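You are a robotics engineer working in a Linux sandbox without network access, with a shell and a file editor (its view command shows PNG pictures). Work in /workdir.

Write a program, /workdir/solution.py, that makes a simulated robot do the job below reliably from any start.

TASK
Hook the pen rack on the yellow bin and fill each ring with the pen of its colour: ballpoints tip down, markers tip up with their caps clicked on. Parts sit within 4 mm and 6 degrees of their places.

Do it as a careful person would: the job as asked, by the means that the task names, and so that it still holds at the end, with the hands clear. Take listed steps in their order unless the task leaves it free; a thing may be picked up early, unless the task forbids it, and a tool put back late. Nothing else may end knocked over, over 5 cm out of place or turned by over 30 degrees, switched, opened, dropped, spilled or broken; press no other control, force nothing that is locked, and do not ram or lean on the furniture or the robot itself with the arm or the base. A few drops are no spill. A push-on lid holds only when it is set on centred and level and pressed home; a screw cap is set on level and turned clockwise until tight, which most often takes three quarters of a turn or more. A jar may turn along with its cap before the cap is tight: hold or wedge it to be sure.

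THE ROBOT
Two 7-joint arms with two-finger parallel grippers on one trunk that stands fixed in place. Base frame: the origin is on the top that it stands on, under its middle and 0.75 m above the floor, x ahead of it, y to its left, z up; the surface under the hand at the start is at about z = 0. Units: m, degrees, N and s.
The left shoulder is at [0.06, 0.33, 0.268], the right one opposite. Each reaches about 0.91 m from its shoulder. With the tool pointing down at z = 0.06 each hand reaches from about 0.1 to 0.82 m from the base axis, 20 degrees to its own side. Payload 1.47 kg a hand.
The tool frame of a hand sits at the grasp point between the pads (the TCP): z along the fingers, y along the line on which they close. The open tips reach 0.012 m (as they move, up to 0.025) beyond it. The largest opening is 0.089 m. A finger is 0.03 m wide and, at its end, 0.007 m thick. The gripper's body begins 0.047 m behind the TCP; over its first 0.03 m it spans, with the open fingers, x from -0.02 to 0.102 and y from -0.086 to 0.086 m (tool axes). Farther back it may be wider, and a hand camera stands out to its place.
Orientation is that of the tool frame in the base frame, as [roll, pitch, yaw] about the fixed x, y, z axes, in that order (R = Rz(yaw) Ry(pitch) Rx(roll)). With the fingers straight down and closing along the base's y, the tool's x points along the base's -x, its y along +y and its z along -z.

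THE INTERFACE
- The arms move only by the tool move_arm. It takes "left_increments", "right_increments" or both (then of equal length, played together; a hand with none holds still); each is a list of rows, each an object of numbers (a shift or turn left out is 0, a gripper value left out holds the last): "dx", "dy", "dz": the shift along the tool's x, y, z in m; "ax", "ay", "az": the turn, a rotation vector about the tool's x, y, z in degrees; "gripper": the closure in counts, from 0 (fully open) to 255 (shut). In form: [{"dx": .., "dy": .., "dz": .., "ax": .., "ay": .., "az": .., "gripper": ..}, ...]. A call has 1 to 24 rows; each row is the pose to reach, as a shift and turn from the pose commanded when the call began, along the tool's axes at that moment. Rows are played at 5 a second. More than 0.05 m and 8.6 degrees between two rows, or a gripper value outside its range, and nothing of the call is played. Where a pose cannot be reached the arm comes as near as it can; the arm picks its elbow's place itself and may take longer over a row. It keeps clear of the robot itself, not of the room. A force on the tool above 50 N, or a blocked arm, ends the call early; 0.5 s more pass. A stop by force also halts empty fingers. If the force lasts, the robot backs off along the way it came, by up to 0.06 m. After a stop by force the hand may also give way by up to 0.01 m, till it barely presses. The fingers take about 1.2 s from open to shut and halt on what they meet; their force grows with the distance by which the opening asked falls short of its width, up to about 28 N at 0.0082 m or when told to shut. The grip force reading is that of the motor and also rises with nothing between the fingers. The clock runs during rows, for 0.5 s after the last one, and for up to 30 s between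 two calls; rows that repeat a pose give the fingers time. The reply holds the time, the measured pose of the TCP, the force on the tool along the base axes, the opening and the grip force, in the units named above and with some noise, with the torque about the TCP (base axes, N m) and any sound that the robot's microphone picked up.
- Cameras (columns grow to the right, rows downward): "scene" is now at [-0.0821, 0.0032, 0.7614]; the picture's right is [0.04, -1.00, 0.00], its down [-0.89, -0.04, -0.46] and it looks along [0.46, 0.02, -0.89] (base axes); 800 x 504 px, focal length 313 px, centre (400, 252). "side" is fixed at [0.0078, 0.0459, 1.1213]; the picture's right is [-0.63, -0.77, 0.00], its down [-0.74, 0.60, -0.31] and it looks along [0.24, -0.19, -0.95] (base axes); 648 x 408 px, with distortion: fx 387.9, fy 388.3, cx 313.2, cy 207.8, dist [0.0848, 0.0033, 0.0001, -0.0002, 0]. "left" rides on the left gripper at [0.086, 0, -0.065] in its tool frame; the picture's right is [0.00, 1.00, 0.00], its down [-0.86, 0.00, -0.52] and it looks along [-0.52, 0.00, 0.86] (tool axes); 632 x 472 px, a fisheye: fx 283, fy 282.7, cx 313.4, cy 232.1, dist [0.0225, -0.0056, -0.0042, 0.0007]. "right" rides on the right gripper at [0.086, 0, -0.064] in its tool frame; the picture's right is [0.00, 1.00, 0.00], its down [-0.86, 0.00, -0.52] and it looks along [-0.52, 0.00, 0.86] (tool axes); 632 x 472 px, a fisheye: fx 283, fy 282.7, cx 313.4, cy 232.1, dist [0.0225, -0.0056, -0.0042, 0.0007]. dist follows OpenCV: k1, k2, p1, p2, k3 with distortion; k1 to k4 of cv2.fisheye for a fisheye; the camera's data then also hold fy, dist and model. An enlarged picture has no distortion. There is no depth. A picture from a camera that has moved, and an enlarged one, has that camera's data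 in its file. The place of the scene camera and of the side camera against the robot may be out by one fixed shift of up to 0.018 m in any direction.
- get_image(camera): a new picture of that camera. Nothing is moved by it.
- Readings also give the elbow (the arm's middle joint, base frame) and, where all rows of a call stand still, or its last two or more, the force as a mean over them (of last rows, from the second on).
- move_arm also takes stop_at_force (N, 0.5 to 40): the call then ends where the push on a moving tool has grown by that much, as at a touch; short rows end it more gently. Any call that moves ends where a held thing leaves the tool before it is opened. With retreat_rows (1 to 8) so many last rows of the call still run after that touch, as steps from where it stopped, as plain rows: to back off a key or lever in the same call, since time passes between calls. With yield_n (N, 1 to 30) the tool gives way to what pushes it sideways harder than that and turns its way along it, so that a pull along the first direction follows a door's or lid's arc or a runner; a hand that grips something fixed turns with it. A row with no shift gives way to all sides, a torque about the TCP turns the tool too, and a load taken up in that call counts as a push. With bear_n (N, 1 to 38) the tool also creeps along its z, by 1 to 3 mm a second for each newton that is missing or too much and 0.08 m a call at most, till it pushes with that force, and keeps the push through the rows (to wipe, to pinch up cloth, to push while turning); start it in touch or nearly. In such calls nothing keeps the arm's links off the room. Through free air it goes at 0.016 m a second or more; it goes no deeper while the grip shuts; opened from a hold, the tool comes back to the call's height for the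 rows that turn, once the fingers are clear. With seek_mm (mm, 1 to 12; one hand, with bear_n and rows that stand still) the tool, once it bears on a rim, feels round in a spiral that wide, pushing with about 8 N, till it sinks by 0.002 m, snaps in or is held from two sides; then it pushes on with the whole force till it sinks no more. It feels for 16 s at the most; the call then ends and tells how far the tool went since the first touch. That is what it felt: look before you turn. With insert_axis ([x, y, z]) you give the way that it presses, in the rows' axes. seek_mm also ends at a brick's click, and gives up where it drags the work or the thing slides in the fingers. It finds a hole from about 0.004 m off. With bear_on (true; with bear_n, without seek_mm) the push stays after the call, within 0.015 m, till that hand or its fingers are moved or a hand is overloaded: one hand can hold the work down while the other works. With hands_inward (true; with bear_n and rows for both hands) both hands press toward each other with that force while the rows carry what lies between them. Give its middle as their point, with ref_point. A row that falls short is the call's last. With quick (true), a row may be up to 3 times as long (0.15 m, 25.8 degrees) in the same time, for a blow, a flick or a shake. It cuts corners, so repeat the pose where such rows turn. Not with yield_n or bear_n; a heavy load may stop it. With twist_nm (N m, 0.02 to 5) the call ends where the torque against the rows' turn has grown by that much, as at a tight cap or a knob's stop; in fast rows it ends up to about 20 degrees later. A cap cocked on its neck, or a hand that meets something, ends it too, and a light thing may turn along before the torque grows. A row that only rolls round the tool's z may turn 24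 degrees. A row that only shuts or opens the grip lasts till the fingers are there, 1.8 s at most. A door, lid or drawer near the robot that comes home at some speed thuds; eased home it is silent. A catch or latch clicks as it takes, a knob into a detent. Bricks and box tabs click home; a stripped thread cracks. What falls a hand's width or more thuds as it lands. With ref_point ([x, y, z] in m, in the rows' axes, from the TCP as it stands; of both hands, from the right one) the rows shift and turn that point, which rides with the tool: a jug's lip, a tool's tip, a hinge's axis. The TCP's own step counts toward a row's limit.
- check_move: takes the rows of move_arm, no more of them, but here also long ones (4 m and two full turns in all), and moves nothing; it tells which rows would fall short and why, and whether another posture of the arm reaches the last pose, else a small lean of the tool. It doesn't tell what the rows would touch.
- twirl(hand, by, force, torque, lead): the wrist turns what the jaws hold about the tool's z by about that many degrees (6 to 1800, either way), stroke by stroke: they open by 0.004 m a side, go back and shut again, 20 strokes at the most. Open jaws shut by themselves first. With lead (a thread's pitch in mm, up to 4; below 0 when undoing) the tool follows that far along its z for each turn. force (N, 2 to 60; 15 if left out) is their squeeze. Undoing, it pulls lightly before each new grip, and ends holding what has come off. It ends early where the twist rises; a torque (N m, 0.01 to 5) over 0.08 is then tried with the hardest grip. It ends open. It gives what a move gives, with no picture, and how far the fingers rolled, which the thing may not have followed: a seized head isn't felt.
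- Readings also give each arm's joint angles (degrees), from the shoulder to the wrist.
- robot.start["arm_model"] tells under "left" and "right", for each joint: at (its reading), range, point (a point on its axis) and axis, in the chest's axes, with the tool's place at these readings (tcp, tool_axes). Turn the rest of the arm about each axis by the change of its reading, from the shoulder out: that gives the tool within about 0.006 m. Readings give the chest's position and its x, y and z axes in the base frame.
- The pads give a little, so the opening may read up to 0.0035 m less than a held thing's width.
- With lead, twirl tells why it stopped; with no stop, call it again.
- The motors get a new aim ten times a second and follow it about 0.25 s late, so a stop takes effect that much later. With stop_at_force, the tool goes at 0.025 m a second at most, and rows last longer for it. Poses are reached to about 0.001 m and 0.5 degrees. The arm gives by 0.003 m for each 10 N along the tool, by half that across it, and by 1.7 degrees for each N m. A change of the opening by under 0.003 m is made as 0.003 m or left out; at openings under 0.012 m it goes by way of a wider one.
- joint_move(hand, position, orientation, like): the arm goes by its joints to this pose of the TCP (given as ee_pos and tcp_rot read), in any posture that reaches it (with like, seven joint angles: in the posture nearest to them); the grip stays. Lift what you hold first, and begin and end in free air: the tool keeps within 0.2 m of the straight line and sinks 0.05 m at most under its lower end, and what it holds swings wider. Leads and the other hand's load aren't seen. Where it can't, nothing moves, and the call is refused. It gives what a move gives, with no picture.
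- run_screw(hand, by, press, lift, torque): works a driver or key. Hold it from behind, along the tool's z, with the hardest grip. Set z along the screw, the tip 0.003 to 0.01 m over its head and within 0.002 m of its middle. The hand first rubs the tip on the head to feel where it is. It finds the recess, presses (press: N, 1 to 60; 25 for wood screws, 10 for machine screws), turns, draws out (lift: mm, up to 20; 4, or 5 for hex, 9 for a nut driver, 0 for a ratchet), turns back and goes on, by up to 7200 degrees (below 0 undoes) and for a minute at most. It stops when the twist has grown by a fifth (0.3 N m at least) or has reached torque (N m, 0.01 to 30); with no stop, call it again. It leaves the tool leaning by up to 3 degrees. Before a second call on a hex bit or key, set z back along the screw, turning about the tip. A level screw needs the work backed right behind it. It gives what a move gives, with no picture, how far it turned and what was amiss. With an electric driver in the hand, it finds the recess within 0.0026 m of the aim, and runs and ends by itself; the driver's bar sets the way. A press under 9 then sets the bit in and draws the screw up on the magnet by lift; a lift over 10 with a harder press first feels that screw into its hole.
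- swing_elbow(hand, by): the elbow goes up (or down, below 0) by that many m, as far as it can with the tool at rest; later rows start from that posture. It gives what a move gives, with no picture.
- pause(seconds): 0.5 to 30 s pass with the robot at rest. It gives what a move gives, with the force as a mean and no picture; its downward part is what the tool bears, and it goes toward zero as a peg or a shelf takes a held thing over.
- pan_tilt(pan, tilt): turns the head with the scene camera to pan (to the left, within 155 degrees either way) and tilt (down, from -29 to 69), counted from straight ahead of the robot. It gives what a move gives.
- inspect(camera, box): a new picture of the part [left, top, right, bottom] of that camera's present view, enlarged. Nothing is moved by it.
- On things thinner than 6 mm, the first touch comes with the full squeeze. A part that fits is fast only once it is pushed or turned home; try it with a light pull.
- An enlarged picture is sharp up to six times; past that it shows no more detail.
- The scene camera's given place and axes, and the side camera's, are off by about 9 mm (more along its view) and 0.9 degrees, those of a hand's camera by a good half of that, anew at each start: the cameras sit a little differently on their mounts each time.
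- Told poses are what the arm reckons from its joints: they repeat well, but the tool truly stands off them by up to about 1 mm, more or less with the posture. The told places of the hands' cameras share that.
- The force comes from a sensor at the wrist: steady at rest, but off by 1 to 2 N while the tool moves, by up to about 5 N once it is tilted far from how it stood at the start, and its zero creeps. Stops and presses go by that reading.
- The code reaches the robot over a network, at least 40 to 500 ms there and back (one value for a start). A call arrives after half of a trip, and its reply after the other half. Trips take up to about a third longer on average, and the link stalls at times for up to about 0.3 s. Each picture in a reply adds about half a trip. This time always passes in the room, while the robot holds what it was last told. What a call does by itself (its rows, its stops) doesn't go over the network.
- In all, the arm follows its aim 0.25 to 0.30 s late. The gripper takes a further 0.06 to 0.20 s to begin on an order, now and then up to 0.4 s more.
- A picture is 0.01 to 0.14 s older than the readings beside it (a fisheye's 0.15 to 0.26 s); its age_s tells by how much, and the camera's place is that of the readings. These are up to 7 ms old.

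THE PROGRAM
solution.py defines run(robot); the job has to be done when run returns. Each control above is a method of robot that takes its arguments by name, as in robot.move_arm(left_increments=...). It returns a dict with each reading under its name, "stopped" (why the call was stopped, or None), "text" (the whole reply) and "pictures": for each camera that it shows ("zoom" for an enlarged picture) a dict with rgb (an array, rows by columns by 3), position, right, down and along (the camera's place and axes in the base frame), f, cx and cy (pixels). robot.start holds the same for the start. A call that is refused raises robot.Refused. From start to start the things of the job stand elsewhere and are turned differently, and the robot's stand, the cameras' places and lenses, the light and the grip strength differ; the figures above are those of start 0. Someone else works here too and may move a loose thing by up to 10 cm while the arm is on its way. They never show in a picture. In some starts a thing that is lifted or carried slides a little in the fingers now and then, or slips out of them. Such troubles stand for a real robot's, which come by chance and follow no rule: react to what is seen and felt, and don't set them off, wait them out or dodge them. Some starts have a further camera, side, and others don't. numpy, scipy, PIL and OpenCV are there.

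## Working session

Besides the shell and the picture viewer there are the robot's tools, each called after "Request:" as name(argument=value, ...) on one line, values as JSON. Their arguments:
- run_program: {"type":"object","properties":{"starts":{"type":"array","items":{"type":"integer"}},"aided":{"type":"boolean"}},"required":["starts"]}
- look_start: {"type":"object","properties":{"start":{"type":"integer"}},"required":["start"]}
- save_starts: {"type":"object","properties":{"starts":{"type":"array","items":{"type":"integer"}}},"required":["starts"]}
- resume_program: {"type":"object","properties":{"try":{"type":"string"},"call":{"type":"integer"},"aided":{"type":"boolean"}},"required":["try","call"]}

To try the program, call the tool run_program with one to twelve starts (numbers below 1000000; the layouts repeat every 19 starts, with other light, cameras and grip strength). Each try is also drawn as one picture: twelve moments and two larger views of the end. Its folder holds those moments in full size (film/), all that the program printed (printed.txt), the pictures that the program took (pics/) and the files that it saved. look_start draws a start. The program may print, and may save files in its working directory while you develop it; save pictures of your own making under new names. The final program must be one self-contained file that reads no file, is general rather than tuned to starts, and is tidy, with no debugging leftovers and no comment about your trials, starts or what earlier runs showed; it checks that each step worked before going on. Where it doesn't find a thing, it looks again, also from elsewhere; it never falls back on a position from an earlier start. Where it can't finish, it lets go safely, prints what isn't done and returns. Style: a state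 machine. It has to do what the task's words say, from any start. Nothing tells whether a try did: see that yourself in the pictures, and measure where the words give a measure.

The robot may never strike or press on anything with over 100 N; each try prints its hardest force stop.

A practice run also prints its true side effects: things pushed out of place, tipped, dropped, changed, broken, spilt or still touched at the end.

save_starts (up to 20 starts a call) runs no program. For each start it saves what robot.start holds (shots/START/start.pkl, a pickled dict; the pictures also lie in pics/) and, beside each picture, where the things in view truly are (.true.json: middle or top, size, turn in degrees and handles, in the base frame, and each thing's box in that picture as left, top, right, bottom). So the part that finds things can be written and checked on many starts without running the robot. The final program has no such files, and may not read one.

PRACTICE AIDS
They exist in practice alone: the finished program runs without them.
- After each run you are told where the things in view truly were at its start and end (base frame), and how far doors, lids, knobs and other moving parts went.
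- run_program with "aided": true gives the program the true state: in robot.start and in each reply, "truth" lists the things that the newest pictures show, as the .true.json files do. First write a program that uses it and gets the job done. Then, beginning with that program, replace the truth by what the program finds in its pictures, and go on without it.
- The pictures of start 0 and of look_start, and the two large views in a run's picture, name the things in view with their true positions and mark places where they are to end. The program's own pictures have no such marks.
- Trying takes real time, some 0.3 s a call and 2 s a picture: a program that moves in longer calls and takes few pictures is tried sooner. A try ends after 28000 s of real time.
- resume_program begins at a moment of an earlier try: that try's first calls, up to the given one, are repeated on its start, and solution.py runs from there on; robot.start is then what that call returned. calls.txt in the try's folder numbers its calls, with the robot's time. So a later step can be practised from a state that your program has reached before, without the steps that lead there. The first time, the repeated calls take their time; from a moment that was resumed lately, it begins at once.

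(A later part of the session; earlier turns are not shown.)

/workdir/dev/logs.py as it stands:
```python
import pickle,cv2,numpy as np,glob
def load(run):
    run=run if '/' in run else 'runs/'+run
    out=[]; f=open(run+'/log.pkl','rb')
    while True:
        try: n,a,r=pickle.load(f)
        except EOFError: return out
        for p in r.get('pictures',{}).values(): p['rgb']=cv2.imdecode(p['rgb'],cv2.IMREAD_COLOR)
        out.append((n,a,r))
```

```bash
cd /workdir; cat src/g_table.py src/h_moves.py
```

```text
# ---------------------------------------------------------------- what is known of the table

SPOTS = np.moveaxis(np.mgrid[-0.2:0.9:0.05, -0.9:0.95:0.05, :1][..., 0], 0, -1)


def tall_points(pictures):
    """Points on things that stand above the clutter, found where the rays to a feature in two pictures meet."""
    features, points = [], [np.zeros((0, 3))]
    for picture in pictures:
        keys, traits = cv2.SIFT_create(3000, contrastThreshold=0.012).detectAndCompute(cv2.cvtColor(picture.data["rgb"], cv2.COLOR_RGB2GRAY), None)
        if len(keys) > 10:
            features.append((picture, picture.rays(np.array([key.pt for key in keys])), units(np.sqrt(traits))))
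    for (one, rays, traits), (other, other_rays, other_traits) in itertools.combinations(features, 2):
        base, likeness = other.eye - one.eye, traits @ other_traits.T
        likeness[np.abs(units(np.cross(rays, base)) @ other_rays.T) > 0.012] = 0
        best = likeness.argmax(axis=1)
        runner_up, first = np.partition(likeness, -2, axis=1)[:, -2:].T
        across = np.cross(rays, other_rays[best])
        parallax = np.linalg.norm(across, axis=1) + 1e-9
        lengths = (np.cross(base, other_rays[best]) * across).sum(axis=1) / parallax ** 2
        met = one.eye + rays * lengths[:, None]
        good = (likeness.argmax(axis=0)[best] == np.arange(len(best))) & (first > 0.88) & (1 - first < 0.55 * (1 - runner_up))
        good &= (parallax > 0.06) & (lengths > 0.15) & (met[:, 2] > CLUTTER_HEIGHT) & (met[:, 2] < UNSEEN_HEIGHT + 0.03)
        points.append(met[good][one.shows(met[good]) & other.shows(met[good])])
    points = np.unique(np.round(np.vstack(points) / 0.01), axis=0) * 0.01
    return points[(np.linalg.norm(points[:, None] - points, axis=2) < 0.04).sum(axis=1) > 4]


def lies_on(points, thing, place, margin):
    return np.min([distance_to_box(points, solid) for solid in solids_of(thing, place)], axis=0) < margin


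class Table:
    """Where the pictures have shown things to rest, and which parts of the table they have not shown well."""

    def __init__(self, things):
        self.things = things
        self.sightings = {name: [] for name in things}
        self.doubted = {name: [] for name in things}
        self.unseen = np.ones(SPOTS.shape[:2])
        self.centre = None

    def middle(self, name, sighting):
        return carry(sighting.pose, self.things[name].middle)

    def note(self, picture, names):
        """Search a picture for things; older sightings that it should have confirmed count less. Gives the new ones."""
        paint_map = PaintMap(picture)
        self.unseen[picture.shows(SPOTS) & (paint_map.grain(SPOTS) < 0.0025)] *= 0.3
        fresh = {name: paint_map.search(self.things[name]) for name in names}
        for name in names:
            for index, old in enumerate(self.sightings[name]):
                middle = self.middle(name, old)
                if picture.shows(middle[None])[0] and paint_map.grain(middle) < old.grain:
                    self.sightings[name][index] = old._replace(worth=old.worth * 0.7)
            self.sightings[name] += fresh[name]
        return fresh

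    def doubts(self, name, sighting):
        return sum(np.linalg.norm(point - self.middle(name, sighting)) < 0.04 for point in self.doubted[name])

    def worth(self, name, sighting):
        """Less for each doubt, and less far from the middle of the work."""
        afar = 0 if self.centre is None else ramp(np.linalg.norm(sighting.pose[:3, 3] - self.centre), 0.45, 0.9)
        return sighting.worth * 0.6 ** self.doubts(name, sighting) * (1 - 0.6 * afar)

    def best(self, name, least):
        sightings = [sighting for sighting in self.sightings[name] if self.worth(name, sighting) >= least]
        return max(sightings, key=lambda sighting: self.worth(name, sighting), default=None)

    def doubt(self, name, sighting):
        self.doubted[name].append(self.middle(name, sighting))

    def vacate(self, thing, place):
        """Drop the thing's sightings. Whatever else was seen in its place was a mistake."""
        for name, sightings in self.sightings.items():
            self.sightings[name] = [sighting for sighting in sightings
                                    if name != thing.name and not lies_on(self.middle(name, sighting), thing, place, 0.015)]

    def confirm(self, thing, place):
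        self.vacate(thing, place)
        self.sightings[thing.name], self.doubted[thing.name] = [Sighting(1.0, 1.0, 0.001, place)], []

    def forget(self, name):
        self.sightings[name], self.doubted[name] = [], []
        self.unseen[:] = 1

    def next_to_see(self, focus):
        """The spot near the focus that has been seen least."""
        need = gaussian_filter(self.unseen, 1.5) * self.unseen * np.exp(-(np.linalg.norm(SPOTS - focus * [1, 1, 0], axis=2) / 0.4) ** 2)
        spot = SPOTS[np.unravel_index(need.argmax(), need.shape)]
        self.unseen[np.linalg.norm(SPOTS - spot, axis=2) < 0.12] *= 0.3
        return spot


# ---------------------------------------------------------------- grips, and the paths that they take

# `tool` is the tool's pose in the thing's frame, `opening` the fingers' before they shut. Grips of one `kind` hold the thing alike.
Grip = namedtuple("Grip", "kind tool opening cost")
OPEN_WIDER = 0.014
RELEASE_WIDER = 0.006
TIP_GAP = 0.0006
HOVER = 0.008
CAP_SEAT = 0.102
WALL_OPENING = 0.03
RAKE_OPENING = 0.02
RAKE_LENGTH = 0.045
RAKE_CORNER = pose([0.015, 0, fingertip_reach(RAKE_OPENING)])
GRIP_PLACES = {"marker": (0.081, 0.022, 0.105), "cap": (0.025,), "ballpoint": (0.067, 0.028)}
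DETOURS = ("relay", "rake", "pinch")


def is_upright(place):
    return place[2, 0] > 0.7


def side_grip(thing, place, yaw, lean, roll, opening):
    """Across a thing that lies on the table, the tips just off the table. With no yaw, the camera is toward its upper end."""
    axes = turn("x", roll) @ fingers_down(yaw, lean)
    corner = 0.015 * abs(axes[2, 0]) + (opening / 2 + 0.007) * abs(axes[2, 1])
    depth = (thing.radius - TIP_GAP - corner) / -axes[2, 2]
    return pose([place, 0, 0] + axes[:, 2] * (depth - fingertip_reach(thing.width)), axes)


def rake(thing, side, lean):
    """The fingers set down edge-on beyond a lying thing, with the wrist leaning back over it."""
    aside = thing.radius / math.tan(math.radians(45 - lean / 2)) + 0.0015
    return pose([thing.length / 2, -side * aside, TIP_GAP - thing.radius], fingers_down(90 * side, lean)) @ inverse(RAKE_CORNER)


def grips_for(thing, rest):
    """Sets of grips, the better ones first: those that may take the thing home, those that can only carry it to a
    better place, rakes that draw it out from beside something, and slanted pinches that lift it out from there."""
    opening = thing.width + OPEN_WIDER
    if thing.name == "rack":
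        return [[Grip(yaw, pose([0, 0, 0.035], fingers_down(yaw)), opening, 0) for yaw in (90, -90)]]
    if is_upright(rest):
        pads = inverse(standing((0, 0, 0), 0)) @ pose([0, 0, 0.031])
        return [[Grip(lean, pads @ pose((0, 0, 0), fingers_down(yaw, lean)) @ pose([0, 0, -0.016]), opening, abs(lean) / 8)
                 for lean in leans for yaw in range(0, 360, 15)] for leans in ((0, 12, -12), (24, -24, 36))]
    slim = thing.sort == "ballpoint"
    leans, rolls, slants = ((0, 9, 16), (0, 3, -3), (7, -7, 12, -12)) if slim else ((0, 12, 22), (0, 4, -4, 9, -9), (14, -14, 20, -20))
    places, narrow = GRIP_PLACES[thing.sort], thing.width + RELEASE_WIDER
    firm = [Grip(lean, side_grip(thing, places[0], 0, lean, roll, opening), opening, (lean / leans[-1]) ** 2 * 0.6 + abs(roll) / rolls[-2] * 0.7)
            for lean in leans for roll in rolls]
    ways = list(itertools.product(places, (0, 180), (0, leans[1], -leans[1])))
    relays, pinches = ([Grip(kind, side_grip(thing, place, yaw, lean, roll, gape), gape, abs(roll) / slants[0] + abs(lean) / 20 + 10 * abs(place - places[0]))
                        for place, yaw, lean in ways for roll in angles]
                       for kind, angles, gape in (("relay", (0, *rolls[-2:]), opening), ("pinch", slants, narrow)))
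    rakes = [Grip("rake", rake(thing, side, lean), RAKE_OPENING, abs(lean - 21) / 10) for side in (1, -1) for lean in (15, 18, 21, 24, 27)]
    return [firm, relays, rakes, pinches]


def pick_path(tool):
    """From the pose that looks at a thing down to the tool's pose on it."""
    return [tool @ pose([0, 0, -back]) for back in (0.13, 0.06, 0.028, 0)]


def rake_path(tool):
    """Along the table toward the side to which the hand leans, straightening it, and up."""
    yaw = bearing(tool[:3, 0])
    drawn = pose((tool @ RAKE_CORNER)[:3, 3] + RAKE_LENGTH * heading(yaw), fingers_down(yaw, 10)) @ inverse(RAKE_CORNER)
    return [drawn, shifted(drawn, 0.08 * UP)]


def grip_path(rest, grip):
    path = pick_path(rest @ grip.tool)
    if grip.kind != "rake":
        return path
    drawn, above = rake_path(path[-1])
    return [above, *path[1:], drawn, above]


def grip_balls(grip, margin):
    """The hand as it goes in for a grip, with a margin round all but the fingers. A rake may brush what is beside it."""
    balls = gripper_balls(grip.opening)
    balls[:, 3] += np.where(balls[:, 2] < -0.03, margin, -0.003 * (grip.kind == "rake"))
    return balls


def wall_paths(place):
    """Ways down onto the bin's side walls, ahead of the rack."""
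    return [pick_path(place @ pose([along, side * 0.0755, 0.11], fingers_down(0))) for along in (0.045, 0.06) for side in (1, -1)]


def hook_path(seat, held):
    """The tool's poses: over the bin's front, where the camera sees its back, over the seat, and with the rack home."""
    return [seat @ pose(shift) @ inverse(held) for shift in ((0.12, 0, 0.075), (0.009, 0, 0.065), (0, 0, 0))]


def ring_path(hole, azimuth, held):
    """The tool's poses: looking at the rack, on to above the ring, just over it, and with the pen home."""
    stops = ((0.11, 0.04), (0.03, 0.038), (0, 0.036), (0, HOVER), (0, -Rack.depth))
    return [standing(hole + out * heading(azimuth) + up * UP, azimuth) @ inverse(held) for out, up in stops]


def cap_path(marker, azimuth, held):
    """The tool's poses: high over a standing marker, just over its nib, and with the cap home."""
    return [standing(carry(marker, (place, 0, 0)), azimuth) @ inverse(held) for place in (0.2, 0.15, CAP_SEAT)]


def way_out(tool):
    """The tool's poses as the open fingers leave a thing that is home."""
    if tool[2, 2] < -0.7:
        return [shifted(tool, UP * up) for up in (0.03, 0.09)]
    return [shifted(tool, back * heading(bearing(-tool[:3, 2])) + up * UP) for back, up in ((0.022, 0.014), (0.11, 0.06))]


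def in_pads(planned, reached, rest):
    """The thing's pose in the tool's frame once the pads have centred it and squared it up."""
    miss = inverse(planned) @ reached
    pitch = Rotation.from_matrix(miss[:3, :3]).as_rotvec(degrees=True)[1]
    return inverse(planned @ pose(miss[:3, 3] * [1, 0, 1], turn("y", pitch))) @ rest
```

```bash
cd /workdir; sed -n 1,330p src/i_job.py
```

```text
# ---------------------------------------------------------------- the job

SURE = 0.65
MOST_SETBACKS = 7
MOST_LOOKS = 9
HAND_CHANGE_COST = 0.5
SET_DOWN_COST = 12
FAILURE_COST = 5
PRESS_FORCE = 32
MOST_NUDGE = 0.038


class Job:
    """The state machine. Each state is a method that does one step, checks it and returns the next state."""

    def __init__(self, robot):
        self.body = Body(robot)
        self.planner, self.eyes = Planner(self.body), Eyes(self.body)
        self.things = make_things()
        self.table = Table(self.things)
        self.todo, self.undone = [name for name in self.things if name != "bin"], []
        self.bin = self.rack = self.focus = self.overview = None
        self.tall = NO_BALLS  # what stands high on the table, apart from the job's things
        self.placed = {}  # poses in the rack's frame
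        self.waited = set()  # things that have been put off
        self.vacated = {}  # where things lay
        self.nudged = np.zeros(3)  # how far the bin has been slid
        self.away = set(HANDS)  # the arms that are not parked
        # The present step: who takes what, from where, how it is held (in the tool's frame) and from which side it goes home.
        self.hand = self.thing = self.sighting = self.rest = self.grip = self.held = self.azimuth = None
        self.setbacks = self.looks = 0
        self.attempt, self.failures = None, Counter()  # a hand with its kind of grip or its side, and how often each has failed

    def run(self, state):
        while state:
            try:
                trace("STATE", self, state)
                state = state()
            except Trouble as trouble:
                self.setbacks += 1
                self.failures[self.attempt] += 1
                print(f"{self.thing.name if self.thing else 'survey'}: {trouble}")
                state = self.recover if self.setbacks < 2 * MOST_SETBACKS else self.report

    # ------------------------------------------------------------ what is where

    def furnish(self):
        """Tell the planner what stands in the way."""
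        places = {name: self.rack @ place for name, place in self.placed.items()}
        if self.bin is not None:
            places["bin"] = self.bin
        for name in self.todo[1:]:
            sighting = self.table.best(name, SURE)
            if sighting and (self.rest is None or not lies_on(self.table.middle(name, sighting), self.thing, self.rest, 0.015)):
                places[name] = sighting.pose
        self.planner.solids = [solid for name, place in places.items() for solid in solids_of(self.things[name], place)]
        self.planner.load = NO_BALLS if self.held is None else carry_balls(self.held, self.thing.balls)

    def showing(self, picture, name=None):
        """The picture, knowing which other things may hide this one."""
        places = {other: self.rack @ place for other, place in self.placed.items()}
        if self.held is not None:
            places[self.thing.name] = self.held_pose()
        return picture.behind(np.vstack([self.tall] + [carry_balls(place, self.things[other].balls) for other, place in places.items() if other != name]))

    def find_bin(self, pictures):
        """Search the pictures for the bin; its outline tells its front from its back."""
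        thing = self.things["bin"]
        sightings = sorted((sighting for picture in pictures for sighting in PaintMap(picture).search(thing)), key=lambda sighting: -sighting.worth)
        fits = [fit(pictures, thing.outline, sighting.pose @ level_pose(0, 0, 0, yaw), (0.02, 0.02, 0, 0, 0, 6), 0.04, sharpness=0.0006)
                for sighting in sightings[:3] for yaw in (0, 180)]
        place, found = max(fits, key=lambda result: result[1], default=(None, 0))
        trace("bin", place, found)
        if found < 0.8:
            raise Trouble("the bin is not to be seen")
        self.bin = place

    def fit_bin(self, picture):
        """Measure where the bin stands; gives whether it was about where it had been."""
        place, found = fit([picture], self.things["bin"].outline, self.bin, (0.01, 0.01, 0, 0, 0, 3), 0.02, sharpness=0.0005)
        trace("bin", place, found)
        if found > 0.75:
            self.bin, self.rack = place, place @ Rack.seat
        return found > 0.75

    def fit_rack(self, picture, guess, doubt):
        """Measure where the rack hangs; gives whether it was about where it was guessed to be."""
        rack, picture = self.things["rack"], self.showing(picture, "rack").behind(carry_balls(guess, Rack.tab))
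        place, found = fit([picture], rack.outline, guess, (doubt, doubt, 0, 0, 0, 400 * doubt), 2 * doubt)
        share = paint_share(picture, place, sum(rack.rings.values(), []))
        trace("rack", place, found, share)
        if found < 0.35 or (found < 0.5 or doubt > 0.004) and (share < 0.25 or found + share < 0.85):
            return False
        self.rack, self.bin = place, place @ inverse(Rack.seat)
        return True

    def see_bin(self, picture):
        """Measure where the bin stands, by the rack on it if that can be; gives whether it was about where it had been."""
        return "rack" in self.placed and self.fit_rack(picture, self.rack, 0.008) or self.fit_bin(self.showing(picture, "bin"))

    def fit_hold(self, picture, doubts=(0, 0.0005, 0, 0.4, 0, 0.4), reach=0.002):
        """Measure how the thing lies in the fingers; gives whether that has changed much."""
        self.check_hold()
        tool = self.body.pose(self.hand)
        pads = inverse(self.held) @ pose([0, 0, 0.018])
        place, found = fit([self.showing(picture, self.thing.name)], self.thing.outline, tool @ self.held, doubts, reach, pads)
        distance, angle = gap(tool @ self.held @ pads, place @ pads)
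        trace("hold", inverse(self.held @ pads) @ inverse(tool) @ place @ pads, found)
        if found > 0.5:
            self.held = inverse(tool) @ place
        return found > 0.5 and (distance > 0.005 or angle > 5)

    def fit_rest(self, picture, guess):
        """How the thing rests, and how well that fits. Of a lying thing's two ways round, the outline decides."""
        middle, upright = carry(guess, self.thing.middle), is_upright(guess)
        yaws = (0,) if upright or self.thing.name == "rack" else (0, 180)
        guesses = [level_pose(*middle, yaw) @ pose(-middle) @ guess for yaw in yaws]
        fits = [fit([picture], self.thing.outline, guess, (0.005, 0.004, 0, 0, 0, 0 if upright else 3), 0.01, inverse(guess) @ pose(middle) if upright else pose(self.thing.middle))
                for guess in guesses]
        trace("rest", *[part for result in fits for part in result])
        return max(fits, key=lambda result: result[1])

    def fellows(self):
        """The other things of the present one's sort that are still to do."""
        return [name for name in self.todo if name != self.thing.name and self.things[name].sort == self.thing.sort]

    def may_wait(self):
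        return self.thing.name not in self.waited and bool(self.fellows())

    def check_hold(self):
        if abs(self.body.opening(self.hand) - self.thing.width + 0.001) > 0.003:
            raise Trouble("it is not in the fingers")

    def held_pose(self):
        return self.body.pose(self.hand) @ self.held

    def home(self):
        """Where the present thing belongs."""
        if self.thing.name == "rack":
            return self.bin @ Rack.seat
        if self.thing.sort == "cap":
            return self.marker() @ pose([CAP_SEAT, 0, 0])
        return standing(self.hole() - UP * Rack.depth, self.azimuth)

    def hole(self):
        return carry(self.rack, Rack.holes[self.thing.name])

    def marker(self):
        return self.rack @ self.placed[self.thing.name.split()[0]]

    # ------------------------------------------------------------ planning

    def path_home(self, azimuth, held):
        if self.thing.name == "rack":
            return hook_path(self.home(), held)
        return cap_path(self.marker(), azimuth, held) if self.thing.sort == "cap" else ring_path(self.hole(), azimuth, held)

    def deliveries(self, hand, held):
        """Plans to take the thing home if it is held so; each one's choice is its azimuth."""
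        roll = math.degrees(math.atan2(held[1, 2], held[1, 1]))
        azimuths = [0] if self.thing.name == "rack" else bearing(self.rack[:3, 0]) - roll + np.arange(0, 360, 15)
        paths = np.array([path + way_out(path[-1]) for path in (self.path_home(azimuth, held) for azimuth in azimuths)])
        roomy = np.flatnonzero(self.planner.room_for(paths[:, :-4], carry_balls(held, self.thing.balls)) > 0)
        plans = self.planner.plans(hand, paths[roomy], gripper_balls(self.thing.width + RELEASE_WIDER)) if len(roomy) else []
        plans = [plan._replace(choice=azimuths[roomy[plan.choice]]) for plan in plans]
        return sorted((plan._replace(cost=plan.cost + self.failures[self.side(hand, plan.choice)]) for plan in plans), key=lambda plan: plan.cost)

    def side(self, hand, azimuth):
        return hand, "side", round(azimuth / 15) % 24

    def margin(self):
        """The room that the hand has to leave as it takes a thing: more once something has gone wrong."""
        return 0.003 + 0.001 * min(self.setbacks, 3)

    def transfers(self, rests):
        """Plans to take the thing from one of these rests toward its home, the easiest first; each one's choice is a rest and a grip."""
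        transfers = []
        for grips in grips_for(self.thing, rests[0]):
            options = list(itertools.product(rests, grips))
            for hand in HANDS:
                onward = dict.fromkeys(DETOURS, SET_DOWN_COST)
                for plan in self.planner.plans(hand, [grip_path(*option) for option in options], grip_balls(grips[0], self.margin())):
                    rest, grip = options[plan.choice]
                    if grip.kind not in onward:
                        onward[grip.kind] = min((way.cost for way in self.deliveries(hand, inverse(grip.tool))), default=SET_DOWN_COST)
                    extra = grip.cost + onward[grip.kind] + HAND_CHANGE_COST * (hand != self.hand) + FAILURE_COST * self.failures[hand, grip.kind]
                    transfers.append(plan._replace(cost=plan.cost + extra, choice=(rest, grip)))
            if any(self.failures[plan.hand, plan.choice[1].kind] < 2 for plan in transfers):
                break
        return sorted(transfers, key=lambda plan: plan.cost)

    def nudge_needed(self):
        """The shift that takes the bin away from a thing close beside it, if there is any leeway left for that."""
        x, y, _ = carry(inverse(self.bin) @ self.rest, self.thing.middle)
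        beyond = np.abs([x, y]) - Bin.half
        away = -np.sign((x, y)[beyond.argmax()]) * self.bin[:3, beyond.argmax()]
        shift = MOST_NUDGE * away - self.nudged
        return shift if -0.01 < beyond.max() < 0.07 and shift @ away > 0.01 and self.setbacks < MOST_SETBACKS else None

    def resume(self):
        """The state that goes on from where the present thing is."""
        return self.bring if self.held is not None else self.check if self.thing.name in self.placed else self.find

    def park(self, hand):
        if hand in self.away:
            self.planner.travel(self.planner.parked[hand])
            self.away.remove(hand)

    def move(self, plans):
        """Swing the first plan's arm to one of its plans, the other arm being out of the way. Gives that plan's choice."""
        hand = plans[0].hand
        self.park(HANDS[hand == "left"])
        self.hand = hand
        self.away.add(hand)
        return self.planner.travel([plan for plan in plans if plan.hand == hand]).choice

    def look_from(self, poses):
        """A picture from whichever of the tool's poses is easiest to reach, if any is. A hand that holds a thing looks itself."""
        self.furnish()
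        hands = HANDS if self.held is None else [self.hand]
        plans = [plan for hand in hands for plan in self.planner.plans(hand, [[tool] for tool in poses], self.planner.carried(hand))]
        if not plans:
            return None
        self.move(sorted(plans, key=lambda plan: plan.cost + 2 * HAND_CHANGE_COST * (plan.hand != self.hand)))
        return self.eyes.look(self.hand)

    def settle(self, target):
        """Glide to the target, and take up what the held thing's lower end still lacks."""
        self.body.go(self.hand, target, rest=1)
        lack = (target @ self.held)[:3, 3] - self.held_pose()[:3, 3]
        self.body.go(self.hand, shifted(target, lack), rest=1)

    def feel_in(self, seat):
        """Lower the rack between the bin's sides; where it lands on one, the torque tells which. Gives the seat as felt."""
        body, hand = self.body, self.hand
        self.settle(seat @ pose([0.009, 0, 0.06]) @ inverse(self.held))
        idle = body.moment(hand)
        for step in (0.002, 0.0016, 0.0013, 0.001, 0.001, 0.001):
            if not body.glide(hand, shifted(body.aims[hand], UP * (seat[2, 3] + 0.012 - self.held_pose()[2, 3])), stride=0.005, stop_at_force=5)["stopped"]:
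                return seat
            body.rise(hand, -0.002, rest=2)
            aside = -np.sign((body.moment(hand) - idle) @ seat[:3, 0]) * step * seat[:3, 1]
            trace("landed", self.held_pose()[2, 3] - seat[2, 3], body.moment(hand) - idle, aside)
            body.rise(hand, 0.006)
            body.go(hand, shifted(body.aims[hand], aside), rest=1)
            seat = shifted(seat, aside)
        raise Trouble("it did not go into the bin")

    # ------------------------------------------------------------ states

    def survey(self):
        """Park the arms, and look the table over with the head and then with the nearer hand."""
        head = Picture(self.body.views["scene"])
        self.focus = head.eye - head.frame[:3, 2] * head.eye[2] / head.frame[2, 2]
        for hand, side in zip(HANDS, (1, -1)):
            shoulder = self.body.chains[hand].shoulder * [1, 1, 0]
            azimuth = side * np.clip(side * bearing(shoulder - self.focus) % 360, 80, 135)
            poses = [[pose(shoulder + 0.36 * heading(azimuth) + 0.42 * UP, fingers_down(azimuth + yaw))] for yaw in (0, 90, 180, 270)]
            self.planner.parked[hand] = self.planner.plans(hand, poses, gripper_balls(FULL_OPENING))[:1]
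        hands = sorted(HANDS, key=lambda hand: -np.linalg.norm(self.body.chains[hand].shoulder - self.focus))
        for hand in hands:
            calibrated = self.eyes.calibrate(hand, self.body.robot.start["pictures"][hand])
            self.park(hand)
            if not calibrated:
                self.eyes.calibrate(hand, self.eyes.look(hand).data)
        self.overview = self.eyes.look("scene")
        self.table.note(self.overview, ["bin", "rack"])
        return self.sweep

    def sweep(self):
        """Pass a camera along the near side of the bin, to find the bin and whatever stands tall behind it."""
        sighting = self.table.best("bin", 0.3)
        if sighting:
            self.focus = sighting.pose[:3, 3]
        self.hand = min(HANDS, key=lambda hand: np.linalg.norm(self.body.chains[hand].shoulder - self.focus))
        out, pictures = bearing(self.focus), []
        for aside in (-0.15, -0.05, 0.05, 0.15):
            picture = self.look_from([pose(self.focus - 0.13 * heading(out) + aside * heading(out + 90) + 0.36 * UP, fingers_down(out + 180, 10))])
            if picture:
                pictures.append(picture)
                self.table.note(picture, ["rack"])
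        self.find_bin(pictures)
        tall = tall_points(pictures)
        tall = tall[~lies_on(tall, self.things["bin"], self.bin, 0.04)]
        rack = self.table.best("rack", 0.4)
        if rack:
            tall = tall[~lies_on(tall, self.things["rack"], rack.pose, 0.03)]
        self.focus = self.planner.seen_around = self.table.centre = self.bin[:3, 3]
        self.planner.avoid(tall)
        self.tall = np.c_[tall, np.full(len(tall), TALL_MARGIN)]
        for picture in [self.overview, *pictures]:
            self.table.note(picture.behind(self.tall), self.todo[1:])
        return self.choose

    def choose(self):
        """Turn to the next thing, leaving out those that have nothing to go on."""
        self.thing = self.rest = None
        self.setbacks = self.looks = 0
        self.failures.clear()
        while self.todo and ("rack" in self.undone or self.todo[0].split()[0] in self.undone):
            self.undone.append(self.todo.pop(0))
        if not self.todo:
            return self.finish
        self.thing, self.focus = self.things[self.todo[0]], self.bin[:3, 3]
        return self.find

    def find(self):
        """Take the best sighting of the thing; without a good one, look from elsewhere and ask for less."""
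        self.rest = None
        self.sighting = self.table.best(self.thing.name, SURE - 0.04 * self.looks)
        if self.sighting:
            return self.approach
        if self.looks >= MOST_LOOKS:
            print(f"{self.thing.name}: not found")
            return self.give_up
        self.looks += 1
        spot = self.table.next_to_see(self.focus)
        trace("look at", spot)
        picture = self.look_from([pose(spot + 0.33 * UP, fingers_down(yaw, -12)) for yaw in range(0, 360, 45)])
        if picture:
            self.table.note(self.showing(picture), self.todo)
        return self.find

    def approach(self):
        """Bring the hand that suits best over the sighting."""
        self.rest = self.sighting.pose
        self.furnish()
        transfers = self.transfers([self.rest])
```

```bash
cd /workdir; sed -n 331,641p src/i_job.py; cat exp/harness.py dev/build.py exp/e_first.py
```

```text
        trace("sighting", self.sighting.pose, self.sighting.worth, transfers and (transfers[0].cost, transfers[0].hand, transfers[0].choice[1].kind))
        if self.may_wait() and (not transfers or transfers[0].choice[1].kind in ("rake", "pinch")):
            return self.put_off
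        if not transfers and self.nudge_needed() is not None:
            return self.nudge
        if not transfers:
            self.table.doubt(self.thing.name, self.sighting)
            return self.find
        _, self.grip = self.move(transfers)
        self.attempt = self.hand, self.grip.kind
        return self.examine

    def put_off(self):
        """Take the others of its sort first: one of them may lie in the way."""
        self.waited.add(self.thing.name)
        self.todo.insert(len(self.fellows()), self.todo.pop(0))
        return self.choose

    def nudge(self):
        """There is no room for the hand between the thing and the bin: take the bin by a wall and slide it a little."""
        body, shift = self.body, self.nudge_needed()
        self.setbacks += 1
        plans = [plan for hand in HANDS for plan in self.planner.plans(hand, wall_paths(self.bin), gripper_balls(WALL_OPENING))]
        if not plans:
            raise Trouble("the bin is in the way and out of reach")
        choice = self.move(sorted(plans, key=lambda plan: plan.cost))
        if not self.see_bin(self.eyes.look(self.hand)):
            return self.relocate
        above, *_, tool = wall_paths(self.bin)[choice]
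        body.go(self.hand, above, opening=WALL_OPENING)
        body.go(self.hand, tool, stride=0.008, stop_at_force=5)
        if not 0.002 < body.set_opening(self.hand, 0) < 0.016:
            raise Trouble("the bin's wall is not in the fingers")
        body.glide(self.hand, shifted(tool, shift), stride=0.004, stop_at_force=8)
        shift = (body.pose(self.hand) - tool)[:3, 3] * [1, 1, 0]
        self.nudged, self.bin, self.rack = self.nudged + shift, shifted(self.bin, shift), shifted(self.rack, shift)
        body.set_opening(self.hand, WALL_OPENING)
        body.go(self.hand, shifted(above, shift), stride=0.02)
        self.see_bin(self.eyes.look(self.hand))
        return self.find

    def examine(self):
        """Make sure from close by that it is the thing, measure how it rests and settle on a grip."""
        name, middle = self.thing.name, self.table.middle(self.thing.name, self.sighting)
        fresh = self.table.note(self.showing(self.eyes.look(self.hand)), self.todo)[name]
        near = [sighting for sighting in fresh if np.linalg.norm(self.table.middle(name, sighting) - middle) < 0.04]
        found = 0
        if near:
            self.rest, found = self.fit_rest(self.showing(self.eyes.look(self.hand, carry(near[0].pose, self.thing.surround))), near[0].pose)
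            trace("match", near[0].match)
        if not near or min(found, near[0].match) < 0.6 - 0.08 * self.table.doubts(name, self.sighting):
            self.table.doubt(name, self.sighting)
            self.focus = middle
            return self.find
        self.table.confirm(self.thing, self.rest)
        self.furnish()
        grips = [grip for grips in grips_for(self.thing, self.rest) for grip in grips if grip.kind == self.grip.kind]
        paths = [[self.body.aims[self.hand]] + grip_path(self.rest, grip) for grip in grips]
        plans = self.planner.plans(self.hand, paths, grip_balls(self.grip, self.margin() - 0.001), tries=1) if grips else []
        if not plans or np.linalg.norm(carry(self.rest, self.thing.middle) - middle) > 0.03:
            self.setbacks += 1
            return self.find if self.setbacks < MOST_SETBACKS else self.give_up
        self.grip = grips[min(plans, key=lambda plan: plan.cost + grips[plan.choice].cost).choice]
        trace("grip", self.grip, self.grip.tool)
        return self.grasp

    def grasp(self):
        """Come down gently, feel for the table if the thing is flat on it, and shut the fingers."""
        body, hand = self.body, self.hand
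        _, above, _, tool = pick_path(self.rest @ self.grip.tool)
        body.go(hand, above, opening=self.grip.opening)
        if self.thing.name == "rack" or is_upright(self.rest):
            body.go(hand, tool, stride=0.005, stop_at_force=6)
        else:
            body.go(hand, tool @ pose([0, 0, -0.007]), stride=0.005, stop_at_force=6)
            body.glide(hand, tool @ pose([0, 0, 0.005]), stride=0.002, stop_at_force=3)
            growth = 0 if self.grip.kind == "rake" else fingertip_reach(self.thing.width) - fingertip_reach(self.grip.opening)
            level = body.pose(hand)[2, 3] - tool[2, 3] + TIP_GAP + growth
            trace("touch", level)
            if level > 0.003:
                raise Trouble("the fingers came down on something")
            self.rest, tool = shifted(self.rest, UP * level), shifted(tool, UP * level)
            body.go(hand, tool, rest=1)
        if self.grip.kind == "rake":
            return self.drag
        body.set_opening(hand, 0)
        self.check_hold()
        self.held = in_pads(tool, body.pose(hand), self.rest)
        self.table.vacate(self.thing, self.rest)
        self.placed.pop(self.thing.name, None)
        return self.lift

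    def drag(self):
        """Draw the thing over the table into the open, and leave it there."""
        body, hand = self.body, self.hand
        drawn, above = rake_path(body.aims[hand])
        body.glide(hand, shifted(drawn, UP * 0.0005), stride=0.005, stop_at_force=6)
        self.table.confirm(self.thing, shifted(self.rest, (body.pose(hand)[:3, 3] - (self.rest @ self.grip.tool)[:3, 3]) * [1, 1, 0]))
        body.go(hand, above, stride=0.02)
        self.setbacks += 1
        return self.find

    def lift(self):
        tool = self.body.aims[self.hand]
        self.vacated.setdefault(self.thing.name, self.rest)
        self.body.go(self.hand, pick_path(tool)[0], stride=0.02)
        self.check_hold()
        return self.bring

    def bring(self):
        """Carry the thing to where the camera sees its home."""
        self.furnish()
        plans = [] if self.grip.kind in DETOURS else self.deliveries(self.hand, self.held)
        trace("deliveries", plans[:3])
        if not plans:
            self.failures[self.hand, self.grip.kind] += 3
            self.setbacks += 1
            return self.set_down
        self.azimuth = self.move(plans)
        self.attempt = self.side(self.hand, self.azimuth)
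        self.check_hold()
        return self.hook if self.thing.name == "rack" else self.press if self.thing.sort == "cap" else self.insert

    def set_down(self):
        """Lay the thing down where something lay before, if possible so that it can be taken home from there."""
        body, hand = self.body, self.hand
        self.furnish()
        tilt = pose((0, 0, 0), turn("z", -bearing(self.rest[:3, 1]) + 90)) @ pose(UP * self.rest[2, 3], self.rest[:3, :3])
        rests = [level_pose(*carry(place, self.things[name].middle)[:2], 0, bearing(place[:3, 1]) - 90 + yaw) @ pose(-carry(tilt, self.thing.middle) * [1, 1, 0]) @ tilt
                 for name, place in self.vacated.items() if name == self.thing.name or self.things[name].sort != "cap"
                 for yaw in range(0, 360, 45 if name == "rack" else 180)]
        plans = self.planner.plans(hand, [pick_path(rest @ self.grip.tool) for rest in rests], gripper_balls(self.grip.opening))
        if not plans:
            raise Trouble("there is no place to put it down")
        onward = self.transfers([rests[choice] for choice in {plan.choice for plan in plans}])
        plans = [plan._replace(cost=plan.cost + next((way.cost for way in onward if way.choice[0] is rests[plan.choice]), 2 * SET_DOWN_COST)) for plan in plans]
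        rest = rests[self.move(sorted(plans, key=lambda plan: plan.cost))]
        trace("set down", rest, min(plan.cost for plan in plans))
        view, above, _, tool = pick_path(rest @ self.grip.tool)
        body.go(hand, above)
        body.glide(hand, shifted(tool, -UP * 0.004), stride=0.004, stop_at_force=3)
        self.check_hold()
        body.rise(hand, 0.001)
        self.table.confirm(self.thing, rest)
        self.held = None
        body.set_opening(hand, self.grip.opening)
        body.go(hand, view, stride=0.02)
        return self.find if self.setbacks < MOST_SETBACKS else self.give_up

    def relocate(self):
        """The bin is not where it was: look for it, or for the rack on it, from here and then from above."""
        self.setbacks += 1
        above = [pose(self.bin[:3, 3] + 0.1 * heading(yaw + 180) + 0.42 * UP, fingers_down(yaw)) for yaw in range(0, 360, 45)]
        for look in (lambda: self.eyes.look(self.hand), lambda: self.look_from(above)):
            picture = look()
            if picture is None:
                continue
            picture = self.showing(picture, "rack")
            if "rack" not in self.placed:
                try:
                    self.find_bin([picture])
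                    return self.resume()
                except Trouble:
                    continue
            for sighting in PaintMap(picture).search(self.things["rack"]):
                if sighting.pose[2, 3] > 0.1 and self.fit_rack(picture, sighting.pose, 0.008):
                    return self.resume()
        raise Trouble("the bin is not to be seen")

    def hook(self):
        """Lower the rack into the bin, draw it against the back wall and let it down over the rim."""
        body, hand = self.body, self.hand
        picture = self.eyes.look(hand)
        self.fit_hold(picture, (0.005, 0.001, 0.003, 0.4, 3, 0.4), 0.01)
        if not self.fit_bin(self.showing(picture, "bin")):
            return self.relocate
        seat = self.feel_in(self.home())
        back = -0.004
        drawn, eased, down = (seat @ pose([along, 0, up]) @ inverse(self.held) for along, up in ((back, 0.012), (back + 0.001, 0.012), (back + 0.001, -0.004)))
        body.go(hand, drawn, stride=0.003, rest=1)
        body.go(hand, eased, rest=1)
        body.glide(hand, down, stride=0.003, stop_at_force=5)
        self.check_hold()
        trace("height", self.held_pose()[2, 3] - seat[2, 3])
        if self.held_pose()[2, 3] - seat[2, 3] > 0.0025:
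            raise Trouble("it did not go down on the bin")
        self.rack = seat @ pose([back, 0, 0])
        return self.let_go

    def insert(self):
        """Line the pen up over its ring and lower it; if it lands on the rim, feel for the hole."""
        body, hand = self.body, self.hand
        picture = self.eyes.look(hand, np.vstack([carry(self.held_pose(), self.thing.surround), carry(self.rack, Rack.surround)]))
        if not self.fit_rack(picture, self.rack, 0.008):
            return self.relocate
        if self.fit_hold(picture):
            self.setbacks += 1
            return self.bring
        for stop in self.path_home(self.azimuth, self.held)[1:4]:
            body.go(hand, stop)
        if not self.fit_rack(self.eyes.look(hand, self.hole() + circle(np.zeros(3), 0.07, 8)[:, :3]), self.rack, 0.003):
            raise Trouble("its ring is not to be seen")
        self.settle(shifted(self.path_home(self.azimuth, self.held)[3], -UP * 0.003))
        body.glide(hand, shifted(body.aims[hand], -UP * (Rack.depth + HOVER + 0.002)), stride=0.003, stop_at_force=4)
        trace("depth", self.hole() - self.held_pose()[:3, 3])
        if self.hole()[2] - self.held_pose()[2, 3] < Rack.depth / 2:
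            self.check_hold()
            body.play(hand, [{}] * 2, bear_n=4, seek_mm=4, insert_axis=(-body.pose(hand)[2, :3]).tolist())
            body.aims[hand] = body.pose(hand)
            trace("depth after seek", self.hole() - self.held_pose()[:3, 3])
        self.check_hold()
        if self.hole()[2] - self.held_pose()[2, 3] < Rack.depth / 2:
            raise Trouble("it did not go into its ring")
        return self.let_go

    def press(self):
        """Line the cap up over its marker's nib, and press harder and harder until it snaps on."""
        body, hand = self.body, self.hand
        marker = self.things[self.thing.name.split()[0]]
        for stop, doubt in ((0, 0.008), (1, 0.003)):
            body.go(hand, self.path_home(self.azimuth, self.held)[stop])
            picture = self.eyes.look(hand, np.vstack([carry(self.held_pose(), self.thing.surround), carry(self.rack, Rack.surround)]))
            if not self.fit_rack(picture, self.rack, doubt):
                return self.relocate
            self.fit_hold(picture)
            place, found = fit([self.showing(picture, marker.name)], marker.outline, self.marker(), (0, 0.0007, 0.0007, 0, 2, 2), 0.008, pose([0.035, 0, 0]))
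            trace("marker", place, found, carry(place, (0.136, 0, 0)))
            if found > 0.5:
                self.placed[marker.name] = inverse(self.rack) @ place
        self.settle(standing(carry(self.marker(), (marker.length, 0, 0)) + UP * 0.004, self.azimuth) @ inverse(self.held))
        home, idle = standing(self.home()[:3, 3], self.azimuth) @ inverse(self.held), body.force(hand)[2]
        for beyond in np.arange(0.009, 0.035, 0.003):
            reply = body.glide(hand, shifted(home, -UP * beyond), stride=0.003, stop_at_force=PRESS_FORCE)
            trace("pressed", self.held_pose()[:3, 3] - self.home()[:3, 3], body.force(hand), reply.get("heard"))
            if reply.get("heard") or body.force(hand)[2] - idle > PRESS_FORCE or self.held_pose()[2, 3] - self.home()[2, 3] > 0.012:
                break
        self.check_hold()
        if not reply.get("heard") and self.held_pose()[2, 3] - self.home()[2, 3] > 0.005:
            raise Trouble("it did not go on its marker")
        body.glide(hand, shifted(home, UP * (body.pose(hand)[2, 3] - home[2, 3])), stride=0.005)
        return self.let_go

    def let_go(self):
        """Open the fingers a little and draw them off."""
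        body, hand = self.body, self.hand
        body.rise(hand, 0.0005)
        body.set_opening(hand, self.thing.width + RELEASE_WIDER)
        self.held = None
        self.placed[self.thing.name] = inverse(self.rack) @ (self.rack if self.thing.name == "rack" else self.home())
        for stop, stride in zip(way_out(body.aims[hand]), (0.01, 0.03)):
            body.go(hand, stop, stride=stride)
        return self.check

    def check(self):
        """See that the thing sits where it belongs."""
        name = self.thing.name
        if name == "rack":
            picture = self.eyes.look(self.hand)
            place, found = fit([picture], self.thing.outline, self.rack, (0.005, 0.005, 0.005, 1, 1, 3), 0.01)
            self.fit_bin(self.showing(picture, "bin"))
            self.rack = level_pose(*place[:2, 3], Rack.seat[2, 3], bearing(place[:3, 0]))
        else:
            picture = self.eyes.look(self.hand, np.vstack([carry(self.home(), self.thing.surround), carry(self.rack, Rack.surround)]))
            if not self.fit_rack(picture, self.rack, 0.008):
                return self.relocate
            place, found = fit([self.showing(picture, name)], self.thing.outline, self.home(), (0.002, 0.001, 0.001, 0, 2, 2), 0.006, pose([0.035, 0, 0]))
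        trace("check", inverse(self.home()) @ place, found)
        if found < (0.3 if self.thing.sort == "ballpoint" else 0.5) or gap(self.home(), place)[0] > 0.008:
            raise Trouble("it is not to be seen in its place")
        self.todo.pop(0)
        return self.choose

    def recover(self):
        """Rise clear, and go on from what is in the fingers."""
        body, hand = self.body, self.hand
        if self.thing is None:
            return self.report if self.setbacks >= 3 else self.finish if not self.todo else self.survey
        if self.held is None or body.opening(hand) < self.thing.width - 0.004:
            self.focus = body.pose(hand)[:3, 3]
            if self.held is not None:
                self.held = None
                self.table.forget(self.thing.name)
                self.looks = 0
            body.set_opening(hand, self.thing.width + OPEN_WIDER)
        if body.pose(hand)[2, 3] < 0.28:
            body.rise(hand, max(0.065, 0.16 - body.pose(hand)[2, 3]), stride=0.015)
        if self.setbacks >= MOST_SETBACKS:
            return self.give_up if self.held is None else self.set_down
        if self.held is not None:
            return self.bring
        self.placed.pop(self.thing.name, None)
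        return self.relocate if np.linalg.norm((self.focus - self.bin[:3, 3])[:2]) < 0.2 else self.find

    def give_up(self):
        self.undone.append(self.todo.pop(0))
        return self.choose

    def finish(self):
        self.furnish()
        for hand in HANDS:
            self.park(hand)
        return self.report

    def report(self):
        left = self.undone + self.todo
        print(f"Not done: {', '.join(left)}." if left else "The rack is on the bin and all pens are in it.")


def run(robot):
    job = Job(robot)
    job.run(job.survey)


# ================================================================ development harness
import base64, os, pickle, time, traceback, zlib
np.set_printoptions(precision=4, suppress=True, linewidth=200)
DEV = {}


def short(a):
    if isinstance(a, np.ndarray) and a.shape == (4, 4):
        return f"<{np.round(a[:3, 3] * 1000, 1)} rv{np.round(Rotation.from_matrix(a[:3, :3]).as_rotvec(degrees=True), 1)} yaw{bearing(a[:3, 0]):.1f}>"
    if isinstance(a, (float, np.floating)):
        return f"{a:.4f}"
    if isinstance(a, tuple) and hasattr(a, "_fields"):
        return "(" + " ".join(f"{k}={short(v)}" for k, v in zip(a._fields, a) if k not in ("posture", "tool")) + ")"
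    if isinstance(a, list):
        return "[" + " ".join(map(short, a)) + "]"
    return str(a)


def plain(x):
    if isinstance(x, tuple) and hasattr(x, "_fields"):
        return ("NT", type(x).__name__, [plain(v) for v in x])
    if isinstance(x, (Bin, Rack, Round)):
        return ("THING", x.name)
    if isinstance(x, cKDTree):
        return ("TREE", np.array(x.data))
    if isinstance(x, Counter):
        return x
    if isinstance(x, dict):
        return {k: plain(v) for k, v in x.items()}
    if isinstance(x, list):
        return [plain(v) for v in x]
    return x


def rich(x, things):
    if isinstance(x, tuple) and len(x) and isinstance(x[0], str):
        if x[0] == "NT":
            return globals()[x[1]](*[rich(v, things) for v in x[2]])
        if x[0] == "THING":
            return things[x[1]]
        if x[0] == "TREE":
            return cKDTree(x[1])
    if isinstance(x, dict) and not isinstance(x, Counter):
        return {k: rich(v, things) for k, v in x.items()}
    if isinstance(x, list):
        return [rich(v, things) for v in x]
    return x


SKIP = ("overview", "body", "planner", "eyes", "things", "table", "robot", "chains", "views", "reading", "random")


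def snapshot(job):
    return {part: plain({k: v for k, v in vars(o).items() if k not in SKIP}) for part, o in
            (("job", job), ("body", job.body), ("planner", job.planner), ("eyes", job.eyes), ("table", job.table))}


def restore(job, data):
    for part, o in (("job", job), ("body", job.body), ("planner", job.planner), ("eyes", job.eyes), ("table", job.table)):
        vars(o).update(rich(data[part], job.things))


def trace(*a):
    if "robot" not in DEV:
        return
    r = DEV["robot"]
    if a[0] == "STATE":
        job, state = a[1:]
        line = f"--- {r.n} t={job.body.reading['time']:.0f} real={time.time() - DEV['t0']:.0f} {state.__name__} {job.thing.name if job.thing else ''} {job.hand}"
        pickle.dump((r.n, state.__name__, snapshot(job)), DEV["states"])
        DEV["states"].flush()
        if DEV.get("stop") and DEV["stop"](job, state.__name__):
            raise StopIteration
    else:
        line = f"    {r.n} " + " ".join(short(x) for x in a)
    print(line, file=DEV["trace"], flush=True)


class Logged:
    def __init__(self, robot, start=None, n=0):
        self._r = robot
        self.Refused = robot.Refused
        self.start = start or robot.start
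        self.file = open("log.pkl", "wb")
        self.n = n
        self.dump("start", {}, self.start)

    def dump(self, name, args, reply):
        r = dict(reply, n=self.n)
        r["pictures"] = {k: dict(p, rgb=cv2.imencode(".jpg", p["rgb"], [cv2.IMWRITE_JPEG_QUALITY, 97, cv2.IMWRITE_JPEG_SAMPLING_FACTOR, cv2.IMWRITE_JPEG_SAMPLING_FACTOR_444])[1]) for k, p in (reply.get("pictures") or {}).items()}
        pickle.dump((name, args, r), self.file)
        self.file.flush()

    def __getattr__(self, name):
        def call(**args):
            try:
                reply = getattr(self._r, name)(**args)
            except self.Refused as e:
                self.n += 1
                self.dump(name, args, {"refused": str(e)})
                raise
            self.n += 1
            self.dump(name, args, reply)
            if reply.get("stopped"):
                trace("stopped", reply["stopped"])
            return reply
        return call


_print = print


def print(*a, **k):
    _print(*a, **k)
    if "file" not in k and "trace" in DEV:
        _print("!!!", *a, file=DEV["trace"], flush=True)


def run(robot):
    DEV.update(trace=open("trace.txt", "w"), states=open("states.pkl", "wb"), t0=time.time(), stop=STOP)
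    if RESUME:
        n, name, data, start = pickle.loads(zlib.decompress(base64.b85decode(RESUME)))
        start["pictures"] = {k: dict(p, rgb=np.zeros(p["rgb"], np.uint8)) for k, p in start["pictures"].items()}
        logged = DEV["robot"] = Logged(robot, start, n)
        job = Job(logged)
        restore(job, data)
        job.body.reading = robot.start if "left_ee_pos" in robot.start else logged.pause(seconds=0.5)
        first = getattr(job, FIRST or name)
    else:
        job = Job(DEV.setdefault("robot", Logged(robot)))
        first = job.survey
    try:
        EXPERIMENT(job) if EXPERIMENT else job.run(first)
    except StopIteration:
        pass
    except Exception:
        print(traceback.format_exc())
    print(f"sim {job.body.reading['time']:.0f} s, real {time.time() - DEV['t0']:.0f} s, calls {DEV['robot'].n}")
"""build.py [--resume RUN CALL [STATE]] [--stop EXPR] [--exp FILE]"""
import sys,glob,pickle,zlib,base64,argparse
sys.path.insert(0,'dev')
from logs import load
ap=argparse.ArgumentParser(); ap.add_argument('--resume',nargs='+'); ap.add_argument('--stop'); ap.add_argument('--exp'); ap.add_argument('--first'); a=ap.parse_args()
src=''.join(open(f).read() for f in sorted(glob.glob('src/*.py')))+open('exp/harness.py').read()
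res=None
if a.resume:
    run,call=a.resume[0],int(a.resume[1]); f=open(f'runs/{run}/states.pkl','rb'); S=[]
    while True:
        try: S.append(pickle.load(f))
        except EOFError: break
    S=[s for s in S if s[0]==call and (len(a.resume)<3 or s[1]==a.resume[2])]
    n,name,data=S[0]; start=pickle.load(open(f'runs/{run}/log.pkl','rb'))[2]
    import cv2
    start['pictures']={k:dict(p,rgb=cv2.imdecode(p['rgb'],1).shape) for k,p in start['pictures'].items()}
    res=base64.b85encode(zlib.compress(pickle.dumps((n,name,data,start)))).decode(); print('resume at',n,name)
src+=f"\n\nRESUME = {res!r}\nFIRST = {a.first!r}\nEXPERIMENT = None\nSTOP = {'lambda job, state: '+a.stop if a.stop else None}\n"
if a.exp: src+=open(a.exp).read()
open('solution.py','w').write(src); compile(src,'solution.py','exec')
def EXPERIMENT(job):
    job.todo.insert(1, job.todo.pop(job.todo.index("clear")))
    job.waited.add("clear")
    job.run(job.survey)
```

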